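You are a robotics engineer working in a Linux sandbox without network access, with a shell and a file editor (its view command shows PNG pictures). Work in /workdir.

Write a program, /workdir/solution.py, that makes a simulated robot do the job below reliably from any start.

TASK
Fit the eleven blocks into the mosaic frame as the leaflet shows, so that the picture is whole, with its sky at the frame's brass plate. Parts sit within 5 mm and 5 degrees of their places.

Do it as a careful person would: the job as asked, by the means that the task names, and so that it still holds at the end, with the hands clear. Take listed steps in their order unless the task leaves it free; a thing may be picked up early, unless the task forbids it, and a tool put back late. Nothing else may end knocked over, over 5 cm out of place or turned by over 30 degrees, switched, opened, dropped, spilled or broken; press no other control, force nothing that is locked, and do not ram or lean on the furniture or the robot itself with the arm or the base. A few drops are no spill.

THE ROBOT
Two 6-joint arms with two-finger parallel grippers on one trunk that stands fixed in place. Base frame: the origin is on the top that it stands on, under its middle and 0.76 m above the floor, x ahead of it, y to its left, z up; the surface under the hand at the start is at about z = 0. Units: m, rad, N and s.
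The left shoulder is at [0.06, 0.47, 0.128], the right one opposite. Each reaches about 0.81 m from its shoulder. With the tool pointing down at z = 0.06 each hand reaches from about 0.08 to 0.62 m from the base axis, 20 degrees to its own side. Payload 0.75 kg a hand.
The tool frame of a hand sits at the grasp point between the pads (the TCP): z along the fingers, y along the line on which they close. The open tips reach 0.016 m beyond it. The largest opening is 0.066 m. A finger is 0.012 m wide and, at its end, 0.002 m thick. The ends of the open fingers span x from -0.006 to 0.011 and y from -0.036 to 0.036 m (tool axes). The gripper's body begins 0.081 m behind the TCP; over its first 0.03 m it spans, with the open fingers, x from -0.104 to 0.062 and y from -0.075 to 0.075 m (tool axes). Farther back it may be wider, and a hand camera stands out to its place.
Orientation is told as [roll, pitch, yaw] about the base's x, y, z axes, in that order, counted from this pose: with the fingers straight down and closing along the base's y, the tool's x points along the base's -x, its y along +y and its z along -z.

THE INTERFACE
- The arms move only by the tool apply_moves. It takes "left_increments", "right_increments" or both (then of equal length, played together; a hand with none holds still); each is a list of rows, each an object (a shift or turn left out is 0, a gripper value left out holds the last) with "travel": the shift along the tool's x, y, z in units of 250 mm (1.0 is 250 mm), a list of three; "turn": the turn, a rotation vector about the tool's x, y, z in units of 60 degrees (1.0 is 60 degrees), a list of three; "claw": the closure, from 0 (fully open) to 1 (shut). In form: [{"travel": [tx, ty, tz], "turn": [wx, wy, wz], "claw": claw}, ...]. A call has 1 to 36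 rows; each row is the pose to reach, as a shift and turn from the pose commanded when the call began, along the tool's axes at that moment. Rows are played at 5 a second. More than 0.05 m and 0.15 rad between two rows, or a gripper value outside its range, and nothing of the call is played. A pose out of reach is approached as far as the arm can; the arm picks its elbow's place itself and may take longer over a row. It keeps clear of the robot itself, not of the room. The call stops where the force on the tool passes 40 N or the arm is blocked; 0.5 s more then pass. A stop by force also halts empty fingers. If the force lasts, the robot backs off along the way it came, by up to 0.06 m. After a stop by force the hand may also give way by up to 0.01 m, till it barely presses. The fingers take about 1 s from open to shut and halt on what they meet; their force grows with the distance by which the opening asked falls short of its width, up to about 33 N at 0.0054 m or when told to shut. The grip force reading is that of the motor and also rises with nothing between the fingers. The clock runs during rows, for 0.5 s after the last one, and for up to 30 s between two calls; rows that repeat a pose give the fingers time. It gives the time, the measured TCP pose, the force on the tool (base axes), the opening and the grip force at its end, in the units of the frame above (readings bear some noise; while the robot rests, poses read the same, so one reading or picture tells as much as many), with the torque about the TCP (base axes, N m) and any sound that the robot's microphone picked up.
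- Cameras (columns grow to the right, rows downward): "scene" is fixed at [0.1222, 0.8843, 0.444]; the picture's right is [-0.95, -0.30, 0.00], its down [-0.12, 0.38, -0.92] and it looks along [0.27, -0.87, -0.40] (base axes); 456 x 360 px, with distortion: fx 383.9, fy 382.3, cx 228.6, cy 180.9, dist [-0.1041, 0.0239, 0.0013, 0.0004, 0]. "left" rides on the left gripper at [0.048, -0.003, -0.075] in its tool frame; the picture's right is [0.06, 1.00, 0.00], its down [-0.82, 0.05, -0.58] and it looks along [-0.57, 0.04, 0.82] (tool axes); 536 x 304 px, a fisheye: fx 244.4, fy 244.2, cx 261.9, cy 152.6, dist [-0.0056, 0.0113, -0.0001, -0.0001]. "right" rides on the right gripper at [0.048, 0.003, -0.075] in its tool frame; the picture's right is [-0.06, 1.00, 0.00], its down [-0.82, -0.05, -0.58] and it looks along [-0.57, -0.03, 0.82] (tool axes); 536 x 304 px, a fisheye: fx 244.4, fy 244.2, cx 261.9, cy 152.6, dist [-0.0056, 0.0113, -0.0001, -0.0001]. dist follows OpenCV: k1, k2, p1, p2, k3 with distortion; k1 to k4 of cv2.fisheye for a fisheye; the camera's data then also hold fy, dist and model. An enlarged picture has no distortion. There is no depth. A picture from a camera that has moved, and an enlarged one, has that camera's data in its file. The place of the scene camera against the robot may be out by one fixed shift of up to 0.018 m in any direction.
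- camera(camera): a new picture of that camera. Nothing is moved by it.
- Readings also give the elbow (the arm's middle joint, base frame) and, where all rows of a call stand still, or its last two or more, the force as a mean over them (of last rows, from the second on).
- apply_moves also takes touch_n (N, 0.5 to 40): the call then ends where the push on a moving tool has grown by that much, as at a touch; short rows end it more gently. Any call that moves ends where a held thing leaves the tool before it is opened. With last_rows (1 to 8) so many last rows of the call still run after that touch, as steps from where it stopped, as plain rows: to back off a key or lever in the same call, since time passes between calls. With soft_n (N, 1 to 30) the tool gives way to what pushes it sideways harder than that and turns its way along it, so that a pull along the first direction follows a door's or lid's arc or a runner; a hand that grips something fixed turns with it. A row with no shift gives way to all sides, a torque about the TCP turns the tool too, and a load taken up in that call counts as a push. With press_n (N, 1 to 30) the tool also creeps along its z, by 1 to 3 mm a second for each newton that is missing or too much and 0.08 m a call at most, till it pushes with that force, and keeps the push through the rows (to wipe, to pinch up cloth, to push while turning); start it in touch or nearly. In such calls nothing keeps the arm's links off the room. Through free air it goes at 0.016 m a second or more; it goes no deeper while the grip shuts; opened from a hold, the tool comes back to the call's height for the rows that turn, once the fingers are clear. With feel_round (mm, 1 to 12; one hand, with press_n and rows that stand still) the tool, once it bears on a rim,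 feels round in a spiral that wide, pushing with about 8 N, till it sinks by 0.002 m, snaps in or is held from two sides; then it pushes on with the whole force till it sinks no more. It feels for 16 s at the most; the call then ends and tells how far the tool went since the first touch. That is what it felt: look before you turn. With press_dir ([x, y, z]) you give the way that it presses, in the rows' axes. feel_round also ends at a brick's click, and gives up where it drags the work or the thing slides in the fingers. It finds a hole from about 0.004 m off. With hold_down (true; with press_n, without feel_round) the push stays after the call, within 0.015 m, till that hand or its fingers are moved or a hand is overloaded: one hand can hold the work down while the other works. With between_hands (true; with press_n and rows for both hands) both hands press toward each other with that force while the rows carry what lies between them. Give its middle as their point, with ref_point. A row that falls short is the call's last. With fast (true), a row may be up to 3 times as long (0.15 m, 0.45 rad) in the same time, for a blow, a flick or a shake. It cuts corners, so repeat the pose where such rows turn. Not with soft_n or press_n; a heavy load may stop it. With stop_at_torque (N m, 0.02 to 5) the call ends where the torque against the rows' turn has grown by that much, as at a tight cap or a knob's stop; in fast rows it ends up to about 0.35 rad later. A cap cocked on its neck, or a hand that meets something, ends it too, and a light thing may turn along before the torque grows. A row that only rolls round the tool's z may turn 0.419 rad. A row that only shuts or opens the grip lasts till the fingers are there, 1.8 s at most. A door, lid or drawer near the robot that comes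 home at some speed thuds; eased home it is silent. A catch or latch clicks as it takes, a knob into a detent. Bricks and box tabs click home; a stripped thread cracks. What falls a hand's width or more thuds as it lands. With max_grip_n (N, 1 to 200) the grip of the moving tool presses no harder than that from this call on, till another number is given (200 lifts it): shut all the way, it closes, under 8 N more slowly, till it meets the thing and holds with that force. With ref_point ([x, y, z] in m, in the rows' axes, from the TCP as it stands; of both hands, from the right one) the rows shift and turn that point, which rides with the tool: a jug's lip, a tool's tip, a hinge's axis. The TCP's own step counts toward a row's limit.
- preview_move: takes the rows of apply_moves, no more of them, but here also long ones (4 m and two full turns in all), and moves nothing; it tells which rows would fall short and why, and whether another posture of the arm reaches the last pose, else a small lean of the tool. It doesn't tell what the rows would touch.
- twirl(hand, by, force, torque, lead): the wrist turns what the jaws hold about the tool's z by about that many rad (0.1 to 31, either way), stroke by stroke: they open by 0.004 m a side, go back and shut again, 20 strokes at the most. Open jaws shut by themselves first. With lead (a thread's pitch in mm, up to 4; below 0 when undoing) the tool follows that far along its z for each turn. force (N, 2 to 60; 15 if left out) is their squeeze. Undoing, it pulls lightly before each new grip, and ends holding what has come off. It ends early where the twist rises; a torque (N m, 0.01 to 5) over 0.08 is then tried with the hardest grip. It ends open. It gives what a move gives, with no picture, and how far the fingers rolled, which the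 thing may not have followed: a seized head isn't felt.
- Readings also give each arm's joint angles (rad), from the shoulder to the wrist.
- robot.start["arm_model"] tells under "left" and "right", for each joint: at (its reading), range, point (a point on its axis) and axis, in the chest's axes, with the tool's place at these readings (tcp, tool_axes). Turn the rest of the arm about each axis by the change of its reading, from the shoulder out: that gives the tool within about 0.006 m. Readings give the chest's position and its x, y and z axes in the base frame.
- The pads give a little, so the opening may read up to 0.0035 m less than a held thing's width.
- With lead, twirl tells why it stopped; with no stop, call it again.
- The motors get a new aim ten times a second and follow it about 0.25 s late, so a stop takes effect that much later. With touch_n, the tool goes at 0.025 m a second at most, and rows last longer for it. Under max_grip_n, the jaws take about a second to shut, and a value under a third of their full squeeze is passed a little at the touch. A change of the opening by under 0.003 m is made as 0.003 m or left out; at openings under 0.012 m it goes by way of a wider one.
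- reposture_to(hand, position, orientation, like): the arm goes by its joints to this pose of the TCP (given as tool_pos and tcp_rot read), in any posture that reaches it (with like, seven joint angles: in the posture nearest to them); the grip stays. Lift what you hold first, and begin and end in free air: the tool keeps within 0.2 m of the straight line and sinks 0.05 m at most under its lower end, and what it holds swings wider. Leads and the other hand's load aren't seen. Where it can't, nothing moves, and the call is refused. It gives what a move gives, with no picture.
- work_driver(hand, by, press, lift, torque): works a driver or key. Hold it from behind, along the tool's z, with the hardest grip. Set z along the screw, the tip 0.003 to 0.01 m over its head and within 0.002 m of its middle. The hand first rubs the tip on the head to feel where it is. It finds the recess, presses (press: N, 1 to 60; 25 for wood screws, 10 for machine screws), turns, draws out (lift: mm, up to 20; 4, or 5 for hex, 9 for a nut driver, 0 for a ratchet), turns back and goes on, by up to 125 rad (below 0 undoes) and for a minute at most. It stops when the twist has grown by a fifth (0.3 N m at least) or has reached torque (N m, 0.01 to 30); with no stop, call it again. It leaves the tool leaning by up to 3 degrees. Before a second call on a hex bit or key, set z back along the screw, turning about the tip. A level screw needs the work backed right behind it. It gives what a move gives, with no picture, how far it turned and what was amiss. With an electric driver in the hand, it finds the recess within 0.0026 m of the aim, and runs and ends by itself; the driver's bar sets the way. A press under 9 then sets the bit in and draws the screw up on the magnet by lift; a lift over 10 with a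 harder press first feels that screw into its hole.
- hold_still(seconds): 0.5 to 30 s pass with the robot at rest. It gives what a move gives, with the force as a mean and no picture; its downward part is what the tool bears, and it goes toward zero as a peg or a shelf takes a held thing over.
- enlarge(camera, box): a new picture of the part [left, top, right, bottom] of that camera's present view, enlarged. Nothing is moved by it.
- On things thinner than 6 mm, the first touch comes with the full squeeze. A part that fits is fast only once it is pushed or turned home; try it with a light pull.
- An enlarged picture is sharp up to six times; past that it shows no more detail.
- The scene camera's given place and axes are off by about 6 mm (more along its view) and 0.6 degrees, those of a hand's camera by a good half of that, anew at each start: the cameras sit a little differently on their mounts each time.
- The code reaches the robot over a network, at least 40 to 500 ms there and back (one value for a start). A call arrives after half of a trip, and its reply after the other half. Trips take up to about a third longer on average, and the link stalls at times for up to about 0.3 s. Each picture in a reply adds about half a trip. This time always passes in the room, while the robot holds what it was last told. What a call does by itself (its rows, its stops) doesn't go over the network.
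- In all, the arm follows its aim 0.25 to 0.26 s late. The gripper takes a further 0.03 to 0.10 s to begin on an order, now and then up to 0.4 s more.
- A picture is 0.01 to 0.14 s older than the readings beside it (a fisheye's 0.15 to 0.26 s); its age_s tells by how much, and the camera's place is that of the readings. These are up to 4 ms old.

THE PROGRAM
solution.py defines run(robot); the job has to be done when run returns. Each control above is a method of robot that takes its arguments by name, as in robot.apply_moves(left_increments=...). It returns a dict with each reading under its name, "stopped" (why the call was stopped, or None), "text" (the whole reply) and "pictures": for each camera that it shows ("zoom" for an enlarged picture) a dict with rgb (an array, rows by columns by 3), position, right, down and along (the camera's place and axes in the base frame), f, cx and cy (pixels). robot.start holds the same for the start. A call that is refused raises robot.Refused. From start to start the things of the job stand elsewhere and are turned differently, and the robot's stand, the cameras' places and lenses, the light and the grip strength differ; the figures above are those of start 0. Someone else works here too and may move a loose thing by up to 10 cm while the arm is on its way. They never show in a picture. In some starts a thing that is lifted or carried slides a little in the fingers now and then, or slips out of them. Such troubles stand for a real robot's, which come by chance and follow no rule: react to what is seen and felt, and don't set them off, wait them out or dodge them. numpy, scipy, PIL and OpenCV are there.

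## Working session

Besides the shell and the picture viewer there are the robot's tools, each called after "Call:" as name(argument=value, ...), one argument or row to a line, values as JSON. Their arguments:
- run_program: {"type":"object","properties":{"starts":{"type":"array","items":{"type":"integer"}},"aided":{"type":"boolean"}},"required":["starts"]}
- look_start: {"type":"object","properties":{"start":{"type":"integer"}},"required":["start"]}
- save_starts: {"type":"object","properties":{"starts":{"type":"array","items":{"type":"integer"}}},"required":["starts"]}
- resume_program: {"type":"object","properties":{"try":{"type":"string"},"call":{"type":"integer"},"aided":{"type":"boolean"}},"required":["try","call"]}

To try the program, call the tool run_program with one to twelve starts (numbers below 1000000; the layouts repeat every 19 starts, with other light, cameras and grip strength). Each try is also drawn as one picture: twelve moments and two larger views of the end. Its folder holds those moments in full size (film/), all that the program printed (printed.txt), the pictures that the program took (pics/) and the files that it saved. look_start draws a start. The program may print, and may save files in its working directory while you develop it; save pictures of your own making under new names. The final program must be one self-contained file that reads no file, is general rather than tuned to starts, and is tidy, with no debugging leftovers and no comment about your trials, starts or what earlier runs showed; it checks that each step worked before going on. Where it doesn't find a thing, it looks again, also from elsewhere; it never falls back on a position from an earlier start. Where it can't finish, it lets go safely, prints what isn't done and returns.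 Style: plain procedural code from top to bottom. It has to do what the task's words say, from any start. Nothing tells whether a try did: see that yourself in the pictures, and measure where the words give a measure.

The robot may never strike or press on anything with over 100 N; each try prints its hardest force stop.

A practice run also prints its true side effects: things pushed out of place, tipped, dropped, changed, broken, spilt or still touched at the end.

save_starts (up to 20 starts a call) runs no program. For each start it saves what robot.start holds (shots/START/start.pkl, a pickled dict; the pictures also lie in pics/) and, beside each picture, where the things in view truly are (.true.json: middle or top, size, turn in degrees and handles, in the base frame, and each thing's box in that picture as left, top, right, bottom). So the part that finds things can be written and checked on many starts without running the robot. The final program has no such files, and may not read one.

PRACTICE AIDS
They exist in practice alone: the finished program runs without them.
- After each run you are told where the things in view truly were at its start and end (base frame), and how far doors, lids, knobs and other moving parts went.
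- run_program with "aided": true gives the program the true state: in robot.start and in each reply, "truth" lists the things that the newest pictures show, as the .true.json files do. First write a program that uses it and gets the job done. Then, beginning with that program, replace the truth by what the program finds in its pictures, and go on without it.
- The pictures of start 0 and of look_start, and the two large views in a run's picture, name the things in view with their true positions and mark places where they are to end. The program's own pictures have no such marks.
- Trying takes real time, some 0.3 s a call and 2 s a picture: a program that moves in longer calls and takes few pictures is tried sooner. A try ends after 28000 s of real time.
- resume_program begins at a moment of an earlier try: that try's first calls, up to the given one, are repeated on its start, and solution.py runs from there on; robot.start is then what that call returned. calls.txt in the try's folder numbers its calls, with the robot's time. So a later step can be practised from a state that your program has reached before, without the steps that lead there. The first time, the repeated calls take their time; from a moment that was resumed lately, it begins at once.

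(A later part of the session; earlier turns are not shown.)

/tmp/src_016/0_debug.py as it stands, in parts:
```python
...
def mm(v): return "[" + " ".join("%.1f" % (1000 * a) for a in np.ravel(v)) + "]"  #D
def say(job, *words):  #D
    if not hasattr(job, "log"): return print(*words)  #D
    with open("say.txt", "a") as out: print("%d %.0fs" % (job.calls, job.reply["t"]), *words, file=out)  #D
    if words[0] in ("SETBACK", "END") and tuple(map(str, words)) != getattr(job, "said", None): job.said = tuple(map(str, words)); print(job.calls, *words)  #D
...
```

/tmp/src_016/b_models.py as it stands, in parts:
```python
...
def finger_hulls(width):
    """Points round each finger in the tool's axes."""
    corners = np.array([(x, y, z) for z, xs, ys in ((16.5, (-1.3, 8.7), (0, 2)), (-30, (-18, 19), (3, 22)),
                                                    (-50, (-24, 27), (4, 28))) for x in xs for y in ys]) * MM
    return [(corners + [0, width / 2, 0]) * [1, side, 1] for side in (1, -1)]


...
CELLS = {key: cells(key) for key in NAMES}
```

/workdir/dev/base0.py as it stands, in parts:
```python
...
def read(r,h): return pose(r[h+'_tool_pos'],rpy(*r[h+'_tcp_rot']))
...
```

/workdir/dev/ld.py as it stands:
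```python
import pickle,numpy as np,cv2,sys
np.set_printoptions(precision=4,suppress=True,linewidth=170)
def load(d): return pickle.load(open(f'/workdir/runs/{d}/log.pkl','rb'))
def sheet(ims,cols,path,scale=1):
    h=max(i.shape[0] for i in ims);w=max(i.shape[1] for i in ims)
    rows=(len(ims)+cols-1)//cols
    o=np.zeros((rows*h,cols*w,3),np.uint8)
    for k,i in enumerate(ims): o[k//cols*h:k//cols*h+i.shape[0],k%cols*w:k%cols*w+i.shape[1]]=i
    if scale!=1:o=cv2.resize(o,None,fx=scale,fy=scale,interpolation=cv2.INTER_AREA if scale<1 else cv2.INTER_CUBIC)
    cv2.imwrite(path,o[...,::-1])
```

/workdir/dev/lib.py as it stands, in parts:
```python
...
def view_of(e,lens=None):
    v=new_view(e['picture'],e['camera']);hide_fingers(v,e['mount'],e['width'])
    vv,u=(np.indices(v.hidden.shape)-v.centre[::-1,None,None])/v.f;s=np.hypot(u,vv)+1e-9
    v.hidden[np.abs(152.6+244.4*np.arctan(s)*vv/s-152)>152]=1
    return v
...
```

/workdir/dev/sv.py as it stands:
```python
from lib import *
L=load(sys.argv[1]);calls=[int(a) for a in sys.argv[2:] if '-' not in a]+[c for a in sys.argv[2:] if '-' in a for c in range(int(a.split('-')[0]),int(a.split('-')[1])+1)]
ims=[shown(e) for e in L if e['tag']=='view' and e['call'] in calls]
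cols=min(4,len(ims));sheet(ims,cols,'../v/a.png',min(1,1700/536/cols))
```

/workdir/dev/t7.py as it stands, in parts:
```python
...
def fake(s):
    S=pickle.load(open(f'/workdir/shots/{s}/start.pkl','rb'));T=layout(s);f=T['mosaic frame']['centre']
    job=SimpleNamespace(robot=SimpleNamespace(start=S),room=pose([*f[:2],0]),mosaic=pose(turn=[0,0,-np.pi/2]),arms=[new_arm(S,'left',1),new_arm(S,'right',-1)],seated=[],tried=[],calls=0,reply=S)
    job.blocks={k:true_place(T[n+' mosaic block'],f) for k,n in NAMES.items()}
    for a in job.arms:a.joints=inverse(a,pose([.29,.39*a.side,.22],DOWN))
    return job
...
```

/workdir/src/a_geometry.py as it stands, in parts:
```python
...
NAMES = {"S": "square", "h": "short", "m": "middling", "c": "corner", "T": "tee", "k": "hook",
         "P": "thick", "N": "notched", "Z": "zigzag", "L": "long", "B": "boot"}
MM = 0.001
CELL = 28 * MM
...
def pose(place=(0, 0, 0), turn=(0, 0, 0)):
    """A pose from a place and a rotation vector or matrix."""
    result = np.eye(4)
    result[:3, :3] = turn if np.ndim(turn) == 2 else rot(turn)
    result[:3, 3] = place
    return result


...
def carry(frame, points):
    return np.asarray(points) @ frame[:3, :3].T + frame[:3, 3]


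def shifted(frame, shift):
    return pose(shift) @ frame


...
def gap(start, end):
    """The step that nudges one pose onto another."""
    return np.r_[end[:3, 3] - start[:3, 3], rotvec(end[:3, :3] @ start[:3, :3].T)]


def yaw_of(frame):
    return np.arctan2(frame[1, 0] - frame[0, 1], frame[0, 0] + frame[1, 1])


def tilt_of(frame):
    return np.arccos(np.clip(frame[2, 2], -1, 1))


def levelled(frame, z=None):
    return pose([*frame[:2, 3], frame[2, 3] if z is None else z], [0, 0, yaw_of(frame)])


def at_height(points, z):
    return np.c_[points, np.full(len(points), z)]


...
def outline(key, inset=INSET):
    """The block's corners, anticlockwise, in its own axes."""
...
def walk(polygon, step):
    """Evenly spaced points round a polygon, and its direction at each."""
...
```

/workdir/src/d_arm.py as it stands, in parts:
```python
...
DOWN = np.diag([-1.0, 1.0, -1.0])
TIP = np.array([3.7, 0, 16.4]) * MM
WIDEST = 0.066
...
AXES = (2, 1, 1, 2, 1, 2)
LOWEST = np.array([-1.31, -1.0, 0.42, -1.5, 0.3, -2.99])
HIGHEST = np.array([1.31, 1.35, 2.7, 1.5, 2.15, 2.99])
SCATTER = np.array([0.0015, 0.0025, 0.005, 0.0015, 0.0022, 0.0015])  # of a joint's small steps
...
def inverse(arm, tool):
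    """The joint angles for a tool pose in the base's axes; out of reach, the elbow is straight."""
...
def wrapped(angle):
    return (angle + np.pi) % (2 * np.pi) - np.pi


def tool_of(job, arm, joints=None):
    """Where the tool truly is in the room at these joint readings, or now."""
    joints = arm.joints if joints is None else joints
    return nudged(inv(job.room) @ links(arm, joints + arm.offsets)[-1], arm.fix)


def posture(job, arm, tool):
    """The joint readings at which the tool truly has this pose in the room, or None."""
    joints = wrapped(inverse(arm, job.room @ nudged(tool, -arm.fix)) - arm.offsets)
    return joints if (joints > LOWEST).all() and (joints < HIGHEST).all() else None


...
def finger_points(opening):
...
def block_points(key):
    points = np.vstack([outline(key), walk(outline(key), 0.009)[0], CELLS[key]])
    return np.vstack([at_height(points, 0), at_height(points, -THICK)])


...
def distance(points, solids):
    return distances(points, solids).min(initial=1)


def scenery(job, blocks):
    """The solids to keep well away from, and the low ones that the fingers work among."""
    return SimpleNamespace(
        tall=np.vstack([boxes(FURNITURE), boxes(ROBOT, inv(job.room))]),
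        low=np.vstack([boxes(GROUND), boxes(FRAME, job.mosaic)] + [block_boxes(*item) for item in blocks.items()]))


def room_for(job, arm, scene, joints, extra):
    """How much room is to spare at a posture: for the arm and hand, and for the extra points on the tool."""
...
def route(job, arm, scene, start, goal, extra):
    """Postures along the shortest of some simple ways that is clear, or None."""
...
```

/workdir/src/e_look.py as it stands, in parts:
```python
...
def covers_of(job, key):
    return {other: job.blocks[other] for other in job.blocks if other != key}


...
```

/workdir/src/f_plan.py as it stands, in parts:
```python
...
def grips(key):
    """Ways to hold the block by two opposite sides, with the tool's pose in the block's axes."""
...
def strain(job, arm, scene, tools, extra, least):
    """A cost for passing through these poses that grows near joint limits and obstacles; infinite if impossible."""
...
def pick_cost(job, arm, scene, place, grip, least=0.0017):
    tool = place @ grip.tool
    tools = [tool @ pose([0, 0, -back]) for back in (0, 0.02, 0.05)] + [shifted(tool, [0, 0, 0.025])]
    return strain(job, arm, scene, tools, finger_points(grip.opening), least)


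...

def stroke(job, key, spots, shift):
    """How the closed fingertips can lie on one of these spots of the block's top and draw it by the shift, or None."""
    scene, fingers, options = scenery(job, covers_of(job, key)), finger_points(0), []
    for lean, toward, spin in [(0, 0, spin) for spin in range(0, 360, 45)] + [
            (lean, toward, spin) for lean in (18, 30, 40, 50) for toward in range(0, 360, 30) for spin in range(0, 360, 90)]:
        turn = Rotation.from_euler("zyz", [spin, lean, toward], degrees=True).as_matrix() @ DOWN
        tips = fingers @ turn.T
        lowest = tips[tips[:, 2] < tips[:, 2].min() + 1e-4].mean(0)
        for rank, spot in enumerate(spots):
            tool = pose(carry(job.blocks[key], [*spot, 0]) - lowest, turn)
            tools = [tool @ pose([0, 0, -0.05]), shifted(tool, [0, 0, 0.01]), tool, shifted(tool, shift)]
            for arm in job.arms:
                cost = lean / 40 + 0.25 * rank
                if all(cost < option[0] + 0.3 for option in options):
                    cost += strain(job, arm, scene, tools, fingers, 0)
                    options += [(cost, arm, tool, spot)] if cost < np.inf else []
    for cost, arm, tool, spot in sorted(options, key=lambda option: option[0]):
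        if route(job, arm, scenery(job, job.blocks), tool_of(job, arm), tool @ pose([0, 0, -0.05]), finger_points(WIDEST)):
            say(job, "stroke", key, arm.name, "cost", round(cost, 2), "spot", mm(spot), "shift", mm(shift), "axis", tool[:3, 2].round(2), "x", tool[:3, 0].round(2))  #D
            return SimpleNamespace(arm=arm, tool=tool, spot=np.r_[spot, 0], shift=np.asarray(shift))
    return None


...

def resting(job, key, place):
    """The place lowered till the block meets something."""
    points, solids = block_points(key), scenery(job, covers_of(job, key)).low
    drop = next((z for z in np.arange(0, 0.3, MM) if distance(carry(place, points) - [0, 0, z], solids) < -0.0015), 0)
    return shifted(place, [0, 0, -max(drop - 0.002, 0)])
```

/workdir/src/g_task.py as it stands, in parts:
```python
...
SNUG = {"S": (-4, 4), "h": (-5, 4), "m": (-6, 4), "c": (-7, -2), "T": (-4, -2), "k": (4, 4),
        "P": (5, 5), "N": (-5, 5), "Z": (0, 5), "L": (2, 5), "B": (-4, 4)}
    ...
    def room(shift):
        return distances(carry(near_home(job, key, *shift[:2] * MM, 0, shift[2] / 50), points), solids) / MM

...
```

```bash
cd /workdir
python - <<'E'
import re
p='src/f_plan.py';s=open(p).read()
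a=s.index('def stroke(');b=s.index('def resting(')
new='''ATTITUDES = [(0, 0, spin) for spin in range(0, 360, 45)] + [
    (lean, toward, spin) for lean in (18, 30, 40, 48, 56) for toward in range(0, 360, 20) for spin in range(0, 360, 45)]


def stroke(job, key, spots, shift):
    """How the closed fingertips can lie on one of these spots of the block's top and draw it along, or None."""
    place, scene, fingers, options = job.blocks[key], scenery(job, covers_of(job, key)), finger_points(0), []
    beginning = shift * min(1, 0.02 / np.linalg.norm(shift))
    for lean, toward, spin in ATTITUDES:
        turn = Rotation.from_euler("zyz", [spin, lean, toward], degrees=True).as_matrix() @ DOWN
        heights = fingers @ turn.T @ place[:3, 2]
        contact = fingers[heights < heights.min() + 1e-4].mean(0)
        for rank, spot in enumerate(spots if contact[2] > TIP[2] - 1e-4 else ()):
            tool = pose(carry(place, [*spot, 0]), turn) @ pose(-contact)
            tools = [tool, tool @ pose([0, 0, -0.05]), shifted(tool, [0, 0, 0.01]), shifted(tool, beginning)]
            for arm in job.arms:
                cost = lean / 40 + 0.15 * rank
                if all(cost < option[0] + 0.3 for option in options):
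                    cost += strain(job, arm, scene, tools, fingers, 0)
                    if cost < np.inf and posture(job, arm, shifted(tool, [0, 0, -0.012])) is not None:
                        options.append((cost, arm, tool, spot))
    for cost, arm, tool, spot in sorted(options, key=lambda option: option[0]):
        if route(job, arm, scenery(job, job.blocks), tool_of(job, arm), tool @ pose([0, 0, -0.05]), finger_points(WIDEST)):
            say(job, "stroke", key, arm.name, "cost", round(cost, 2), "spot", mm(spot), "shift", mm(shift), "axis", tool[:3, 2].round(2), "x", tool[:3, 0].round(2))  #D
            return SimpleNamespace(arm=arm, tool=tool, spot=np.r_[spot, 0], shift=shift)
    return None


def middle_spots(key):
    """Spots well inside the block's top, the nearest to its middle first."""
    spots = np.array([(a + b) / 2 for i, a in enumerate(CELLS[key]) for b in CELLS[key][i:]
                      if np.linalg.norm(a - b) < 1.1 * CELL])
    return spots[np.argsort(np.linalg.norm(spots - CELLS[key].mean(0), axis=1))]


def can_grip(job, key, place, others, most):
    """Whether the block can be gripped at this place, among these others, at a cost under most."""
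    scene = scenery(job, dict(others, **{key: place}))
    return any(pick_cost(job, arm, scene, place, grip) < most
               for grip in sorted(grips(key), key=lambda grip: grip.cost) for arm in job.arms)


def way_out(job, key):
    """A stroke along the shortest free way that takes the block to where it can be gripped, or None."""
    place = job.blocks[key]
    rim = carry(levelled(place), at_height(walk(outline(key), 0.005)[0], -0.012))
    inward = np.arctan2(-place[1, 3] / 4, -0.04 - place[0, 3])
    for others in (covers_of(job, key), {other: job.blocks[other] for other in job.seated}):
        scene = scenery(job, others)
        solids = np.vstack([scene.low, scene.tall])
        least = min(distance(rim, solids), 0.002) - 0.001
        for length in (0.035, 0.055, 0.08, 0.11):
            for angle in inward + 0.4 * np.array([0, 1, -1, 2, -2, 3, -3, 4, -4, 6, -6, 8]):
                way = np.array([np.cos(angle), np.sin(angle), 0])
                if all(distance(rim + part * way, solids) > least for part in np.linspace(0, length, 11)):
                    goal = resting(job, key, levelled(shifted(place, length * way), place[2, 3] + 0.006))
                    if can_grip(job, key, goal, others, 0.6):
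                        spots, ahead = middle_spots(key)[:7], 0.004 * way @ place[:3, :2]
                        spots = [*spots - ahead, *spots] if tilt_of(place) > 0.2 else [*spots, *spots + ahead]
                        return stroke(job, key, spots, gap(place, goal)[:3])
    return None


'''
s=s[:a]+new+s[b:];open(p,'w').write(s)
p='src/d_arm.py';s=open(p).read()
s=s.replace("0.42, -1.5, 0.3","0.42, -1.9, 0.3").replace("2.7, 1.5, 2.15","2.7, 1.9, 2.15");open(p,'w').write(s)
E
cat > dev/t11.py <<'E'
from t7 import *
def free(job,k):
    out=[]
    for i in range(4):
        if can_grip(job,k,job.blocks[k],{},np.inf): out.append('ok');break
        mv=way_out(job,k)
        if mv is None:out.append('NO WAY');break
        job.blocks[k]=levelled(shifted(job.blocks[k],mv.shift));out.append('drag')
    return out
if __name__=='__main__':
  for s in map(int,sys.argv[1:]):
    job=fake(s)
    for k in NAMES:
        t0=time.time();o=free(job,k)
        if o!=['ok']:print(s,k,o,round(time.time()-t0,1))
E
cd dev && time python t11.py 1 3 7 13 14 15
```

```text
1 m ['NO WAY'] 10.1
stroke P right cost 0.9 spot [14.0 0.0] shift [-33.7 9.6 0.0] axis [ 0.47 -0.17 -0.87] x [ 0.81 -0.3   0.5 ]
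3 P ['drag', 'ok'] 4.9
stroke m right cost 1.0 spot [0.0 0.0] shift [-80.0 1.1 0.0] axis [ 0.64 -0.   -0.77] x [-0. -1. -0.]
7 m ['drag', 'ok'] 8.2
stroke m right cost 0.47 spot [0.0 0.0] shift [-30.8 16.6 0.0] axis [ 0.29 -0.11 -0.95] x [ 0.89 -0.33  0.31]
13 m ['drag', 'ok'] 2.2
stroke m right cost 1.77 spot [0.0 -14.0] shift [-49.1 24.8 0.0] axis [ 0.78 -0.28 -0.56] x [-0.53  0.19 -0.83]
14 m ['drag', 'ok'] 9.8
stroke h right cost 1.81 spot [-0.5 -18.0] shift [-79.7 6.8 0.0] axis [ 0.49 -0.41 -0.77] x [-0.04 -0.89  0.45]
15 h ['drag', 'ok'] 7.8
real	0m44.989s
user	0m44.280s
sys	0m0.181s
```

```bash
cd /workdir/dev && cat > t12.py <<'E'
from t7 import *
job=fake(1);key='m';place=job.blocks[key]
arm=job.arms[1];scene=scenery(job,covers_of(job,key));fingers=finger_points(0)
out=[]
for lean in (10,18,24,30,35,40,48,56):
  for toward in range(80,281,20):
    for spin in range(0,360,30):
        turn = Rotation.from_euler("zyz", [spin, lean, toward], degrees=True).as_matrix() @ DOWN
        heights = fingers @ turn.T @ place[:3, 2]
        contact = fingers[heights < heights.min() + 1e-4].mean(0)
        tipc=fingers[fingers[:,2]>.0163];ht=tipc@turn.T@place[:3,2];c=tipc[ht<ht.min()+1e-4].mean(0)
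        near=fingers[fingers[:,2]>-.005];over=ht.min()-(near@turn.T@place[:3,2]).min()
        if over>.002:continue
        for spot in [(x,y) for x in (0,.004,-.004) for y in (0,.014,.028)]:
            tool = pose(carry(place, [*spot, 0]), turn) @ pose(-c)
            tools=[tool @ pose([0, 0, -0.05]), shifted(tool, [0, 0, 0.01]), tool, shifted(tool, [-.02,0,0])]
            js=[wrapped(inverse(arm,job.room@t)) for t in tools]
            m=np.min([np.minimum(j-LOWEST,HIGHEST-j) for j in js],0)
            if m.min()<0:continue
            r=np.min([room_for(job,arm,scene,j,fingers) for j in js[:3]],0)
            if r.min()>-.01:out.append((r.min(),lean,toward,spin,mm(spot),mm(r),mm(over),m.round(2)))
for o in sorted(out,key=lambda o:-o[0])[:25]:print(*o[1:])
E
python t12.py
```

```text
48 180 180 [-4.0 28.0] [5.4 6.2] [1.3] [0.64 0.92 0.61 0.22 0.13 0.84]
48 180 180 [0.0 28.0] [2.0 2.9] [1.3] [0.65 0.91 0.61 0.21 0.13 0.83]
40 180 0 [-4.0 28.0] [-1.2 5.2] [1.1] [0.69 0.92 0.69 0.68 0.09 1.28]
48 180 180 [4.0 28.0] [-1.3 -0.5] [1.3] [0.66 0.89 0.62 0.2  0.12 0.83]
35 160 0 [-4.0 14.0] [-3.8 2.7] [0.2] [0.64 0.86 0.85 1.02 0.37 1.38]
35 160 0 [-4.0 28.0] [-3.8 3.8] [0.2] [0.61 0.84 0.88 1.04 0.39 1.39]
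40 180 0 [0.0 28.0] [-4.5 1.9] [1.1] [0.69 0.91 0.7  0.67 0.08 1.28]
40 180 0 [0.0 14.0] [-4.5 -6.0] [1.1] [0.73 0.93 0.67 0.64 0.05 1.26]
40 180 0 [-4.0 14.0] [-1.2 -6.0] [1.1] [0.72 0.94 0.66 0.65 0.06 1.26]
35 180 90 [-4.0 28.0] [-6.3 8.3] [0.5] [0.73 0.92 0.75 1.02 0.11 0.1 ]
35 180 270 [-4.0 28.0] [-6.3 9.6] [0.5] [0.71 0.91 0.76 1.02 0.12 2.56]
35 180 270 [-4.0 14.0] [-6.3 -1.3] [0.5] [0.75 0.93 0.73 1.02 0.1  2.53]
48 180 180 [0.0 14.0] [-7.0 -6.0] [1.3] [0.69 0.92 0.58 0.15 0.1  0.8 ]
48 180 180 [-4.0 14.0] [-7.0 -3.6] [1.3] [0.68 0.94 0.58 0.16 0.11 0.81]
48 180 180 [4.0 14.0] [-7.0 -6.0] [1.3] [0.69 0.91 0.59 0.13 0.1  0.79]
35 160 0 [0.0 28.0] [-7.2 0.5] [0.2] [0.62 0.83 0.89 1.03 0.39 1.39]
35 160 0 [0.0 14.0] [-7.2 0.5] [0.2] [0.65 0.85 0.85 1.02 0.36 1.37]
40 180 0 [4.0 14.0] [-7.9 -6.0] [1.1] [0.74 0.92 0.68 0.63 0.05 1.27]
40 180 0 [4.0 28.0] [-7.9 -1.5] [1.1] [0.7  0.9  0.71 0.67 0.08 1.29]
35 180 0 [-4.0 28.0] [-8.8 4.7] [0.0] [0.72 0.92 0.75 1.02 0.12 0.99]
35 180 0 [-4.0 14.0] [-8.8 -6.0] [0.0] [0.76 0.94 0.72 1.01 0.09 0.95]
40 140 30 [-4.0 0.0] [-9.2 4.3] [0.2] [0.58 0.78 0.94 0.99 0.63 1.21]
40 140 30 [-4.0 28.0] [-9.2 4.6] [0.2] [0.53 0.73 1.02 1.03 0.68 1.22]
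40 140 30 [-4.0 14.0] [-9.2 4.6] [0.2] [0.55 0.75 0.98 1.01 0.65 1.22]
35 180 0 [4.0 14.0] [-9.3 -6.0] [0.0] [0.77 0.91 0.74 1.   0.08 0.95]
```

```bash
cd /workdir && python - <<'E'
p='src/f_plan.py';s=open(p).read()
s=s.replace('''        heights = fingers @ turn.T @ place[:3, 2]
        contact = fingers[heights < heights.min() + 1e-4].mean(0)
        for rank, spot in enumerate(spots if contact[2] > TIP[2] - 1e-4 else ()):
''','''        heights = tips @ turn.T @ place[:3, 2]
        contact = tips[heights < heights.min() + 1e-4].mean(0)
        for rank, spot in enumerate(spots):
''')
s=s.replace('''    beginning = shift * min(1, 0.02 / np.linalg.norm(shift))
''','''    tips, beginning = fingers[fingers[:, 2] > 0.016], shift * min(1, 0.02 / np.linalg.norm(shift))
''')
s=s.replace('''                        return stroke(job, key, spots, gap(place, goal)[:3])
''','''                        return stroke(job, key, spots, gap(place, goal)[:3])
''')
open(p,'w').write(s)
E
cat > dev/t13.py <<'E'
from t11 import *
import builtins
def say(*a):pass
import t7;t7.say=say
rng=np.random.default_rng(int(sys.argv[1]))
for n in range(int(sys.argv[2])):
    s=rng.choice([1,14,15,2]);job=fake(s);k=rng.choice(list(NAMES));job.blocks={}
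    while True:
        p=pose([rng.uniform(.085,.125),rng.uniform(-.39,-.16),.029],[0,0,rng.uniform(0,6.28)])
        sc=scenery(job,{})
        if distance(carry(p,block_points(k))+[0,0,.001],np.vstack([sc.tall,sc.low]))>0:break
    job.blocks[k]=p;t0=time.time();o=free(job,k)
    print(mm(job.room[:2,3]),k,mm(p[:2,3]),round(np.degrees(yaw_of(p))),o,round(time.time()-t0,1),flush=True)
E
cd dev && (python t11.py 1 &  python t13.py 0 30 > /tmp/a.txt & python t13.py 1 30 > /tmp/b.txt; wait); cat /tmp/a.txt /tmp/b.txt | grep -v "\['ok'\]"; cat /tmp/a.txt /tmp/b.txt | grep -c "\['ok'\]"
```

```text
stroke m right cost 1.94 spot [3.4 27.9] shift [-80.0 2.1 6.0] axis [ 0.74 -0.   -0.67] x [-0. -1. -0.]
1 m ['drag', 'ok'] 19.1
[350.0 -50.0] L [104.2 -336.6] -71 ['drag', 'ok'] 11.5
[350.0 0.0] k [87.7 -310.8] 155 ['drag', 'ok'] 5.1
[350.0 -100.0] L [99.6 -371.9] -125 ['drag', 'ok'] 4.8
[350.0 -100.0] P [108.1 -345.4] -171 ['drag', 'ok'] 6.5
[350.0 -50.0] Z [101.1 -343.2] 94 ['drag', 'ok'] 8.9
[350.0 -50.0] P [103.9 -327.0] 3 ['drag', 'ok'] 9.6
[350.0 0.0] h [93.1 -324.7] 113 ['drag', 'ok'] 2.8
[350.0 -50.0] N [105.0 -372.3] 176 ['drag', 'ok'] 6.7
[350.0 0.0] L [112.7 -270.0] 111 ['drag', 'ok'] 5.4
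[350.0 0.0] L [96.5 -210.0] 90 ['drag', 'ok'] 6.5
[350.0 -50.0] m [123.1 -354.5] -176 ['drag', 'ok'] 11.1
49
```

```bash
cd /workdir/dev && grep -v inch ../runs/017_start13/say.txt | cut -c1-170 | awk '$1>=476 && $1<=500' ; python sv.py 017_start13 480-492; python - <<'E'
from lib import *
rows=[]
for d in ('017_start13','017_start3','017_start8','016_start0','016_start2','016_start8'):
    for e in load(d):
        if e['tag']=='view' and 'frame_fit' in e:
            r=e['frame_fit']
            for k in r.support:
                if k!='frame' and r.share[k]>.4: rows.append((max(r.support[k][:2]),d,e['call'],k,round(r.share[k],2),np.round(r.support[k],2),round(r.agreement,2)))
rows.sort(key=lambda r:r[0]);print(len(rows))
for r in rows[:12]:print(*r[1:])
E
```

```text
476 845s   sight B free 0.94 level 0.94 tilt 0.3 0.1
476 845s   sight B 0.94 moved [0.4 -0.1 0.5 -0.7 1.5 0.3] off [-2.8 -6.6 -1.1] yaw 0.2 tilt 0.1/0
479 850s   at grip [0.3 0.3 0.4 4.9 -0.4 -2.2]
482 853s    load B 0.95 width 0.0264 slid [0.2 0.1 -0.6 0.8 -4.6 1.6] off [-3.0 -5.7 -0.6] yaw 0.3 tilt 0.8/1
485 861s    load B 0.9 width 0.0264 slid [-0.1 -0.0 0.2 -1.3 -1.4 -0.0] off [-5.4 -5.0 0.1] yaw -0.2 tilt 0.6/2
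485 861s    frame 0.52 0.51 0.97 0.19 [0.5 0.4 0.4 2.4 3.1 1.0] moved [1.1 -1.0 0.3 15.8 4.7 -0.5]
485 861s    NOW [-1.5 -1.5 30.9 -4.5 26.5 -4.5] off [-4.4 -5.7 -0.1] yaw -0.3 tilt 1.5/2
485 861s   entry [4.6 -1.5 4.2] room [2.6] [0. 1. 0.]
488 865s    load B 0.88 width 0.0264 slid [-0.0 0.0 -0.0 2.0 1.6 0.2] off [-4.4 -6.0 -0.1] yaw -0.4 tilt 0.5/1
488 865s    frame 0.49 0.49 0.96 0.17 [0.5 0.4 0.4 2.2 3.1 1.0] moved [0.1 -0.5 0.0 0.8 3.0 -0.2]
488 865s SETBACK (frame not seen)
488 865s    NOW [5.0 -2.5 24.9 -9.1 -0.1 -7.1] off [-4.4 -6.0 -0.1] yaw -0.4 tilt 0.5/1
488 865s   entry [4.6 -1.5 4.2] room [2.6] [0. 1. 0.]
493 871s    load B 0.87 width 0.0264 slid [-0.0 -0.0 0.1 -2.0 0.7 -0.3] off [-4.5 -6.2 -0.5] yaw -0.0 tilt 1.3/2
493 871s    frame 0.46 0.46 0.98 0.16 [0.5 0.4 0.4 2.4 3.1 1.1] moved [-0.3 -0.4 -0.1 2.1 -4.0 0.1]
493 871s SETBACK (frame not seen)
493 871s    NOW [3.1 -2.7 14.5 -18.3 13.4 -0.2] off [-4.5 -6.2 -0.5] yaw -0.0 tilt 1.3/2
493 871s   rise [10.5]
498 878s    load B 0.87 width 0.0264 slid [0.0 0.0 -0.1 -0.2 -1.1 -0.3] off [-4.2 -5.8 0.3] yaw 0.2 tilt 1.9/2
498 878s    frame 0.49 0.49 0.9 0.11 [0.5 0.4 0.4 2.4 3.5 1.3] moved [-0.6 -2.7 -0.4 6.8 -5.6 -0.9]
498 878s SETBACK (frame not seen)
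498 878s    NOW [-2.6 1.8 11.3 -0.1 32.4 3.9] off [-4.2 -5.8 0.3] yaw 0.2 tilt 1.9/2
670
017_start13 485 S 0.54 [0.01 0.03 0.   0.  ] 0.52
017_start13 498 S 0.64 [0.12 0.2  0.   0.  ] 0.49
017_start13 493 S 0.56 [0.1  0.23 0.   0.  ] 0.46
017_start13 488 S 0.66 [0.12 0.26 0.   0.  ] 0.49
017_start13 493 T 0.55 [0.45 0.3  0.   0.  ] 0.46
017_start8 350 T 0.92 [0.45 0.45 0.   0.  ] 0.72
017_start8 77 S 0.61 [0.46 0.12 0.   0.  ] 0.55
017_start8 333 T 0.8 [0.4  0.47 0.   0.  ] 0.7
017_start8 336 T 0.81 [0.42 0.49 0.   0.  ] 0.75
017_start13 498 T 0.57 [0.5  0.41 0.   0.  ] 0.49
017_start13 488 T 0.58 [0.52 0.46 0.   0.  ] 0.49
017_start8 339 T 0.8 [0.47 0.54 0.   0.  ] 0.74
```

View /workdir/v/a.png

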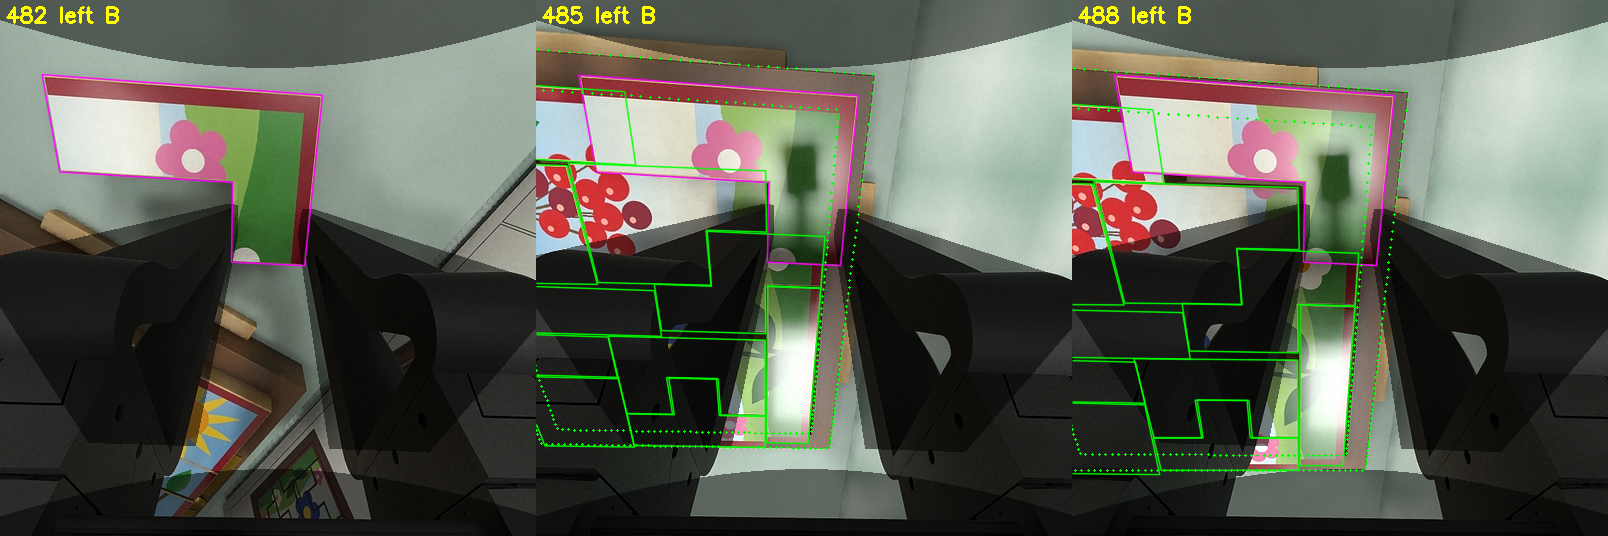

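```bash
cd /workdir/dev && cat > t14.py <<'E'
from lib import *
L=[e for e in load('017_start13') if e['tag']=='view']
ims=[]
for w in (.0264,.042,.054,.066):
    e=min(L[8:],key=lambda e:abs(e['width']-w));v=view_of(e)
    im=np.uint8(255*(e['picture']['rgb']/255.)**.5)
    cv2.drawContours(im,cv2.findContours(v.hidden,cv2.RETR_LIST,cv2.CHAIN_APPROX_NONE)[0],-1,(255,0,0),1);ims.append(im)
sheet(ims,4,'../v/a.png',.75)
E
python t14.py
```

```text
(no output)
```

View /workdir/v/a.png

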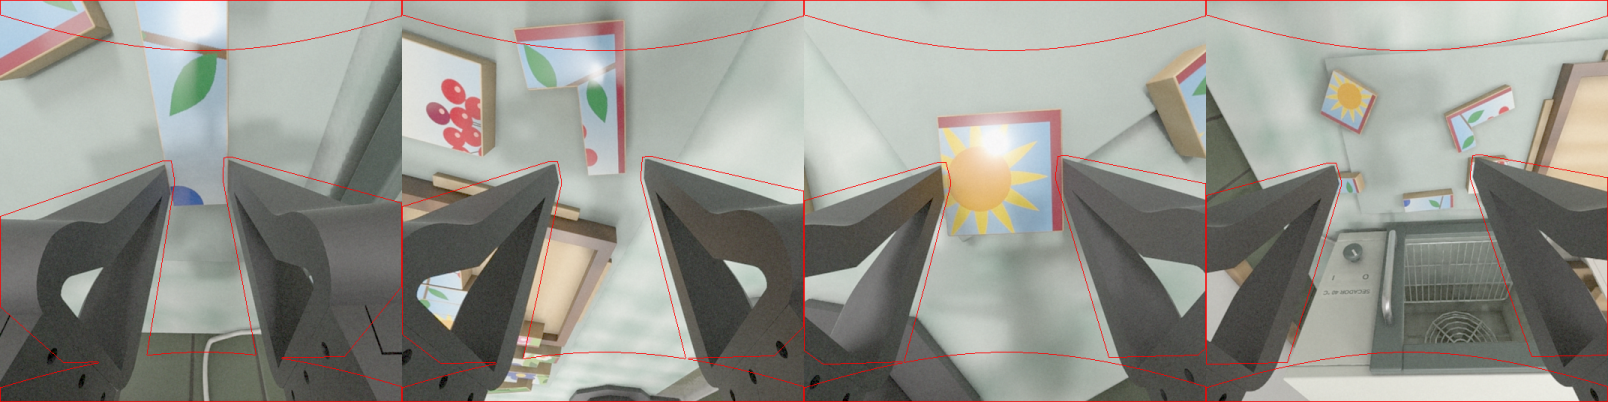

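```bash
cd /workdir && python - <<'E'
p='src/b_models.py';s=open(p).read()
s=s.replace('''    corners = np.array([(x, y, z) for z, xs, ys in ((16.5, (-1.3, 8.7), (0, 2)), (-30, (-18, 19), (3, 22)),
                                                    (-50, (-24, 27), (4, 28))) for x in xs for y in ys]) * MM
''','''    levels = ((16.5, (-1.3, 8.7), (0, 2)), (-30, (-18, 19), (3, 22)), (-50, (-24, 27), (4, 28)), (-68, (-26, 20), (6, 40)))
    corners = np.array([(x, y, z) for z, xs, ys in levels for x in xs for y in ys]) * MM
''')
open(p,'w').write(s)
E
cd dev && python t14.py
```

```text
(no output)
```

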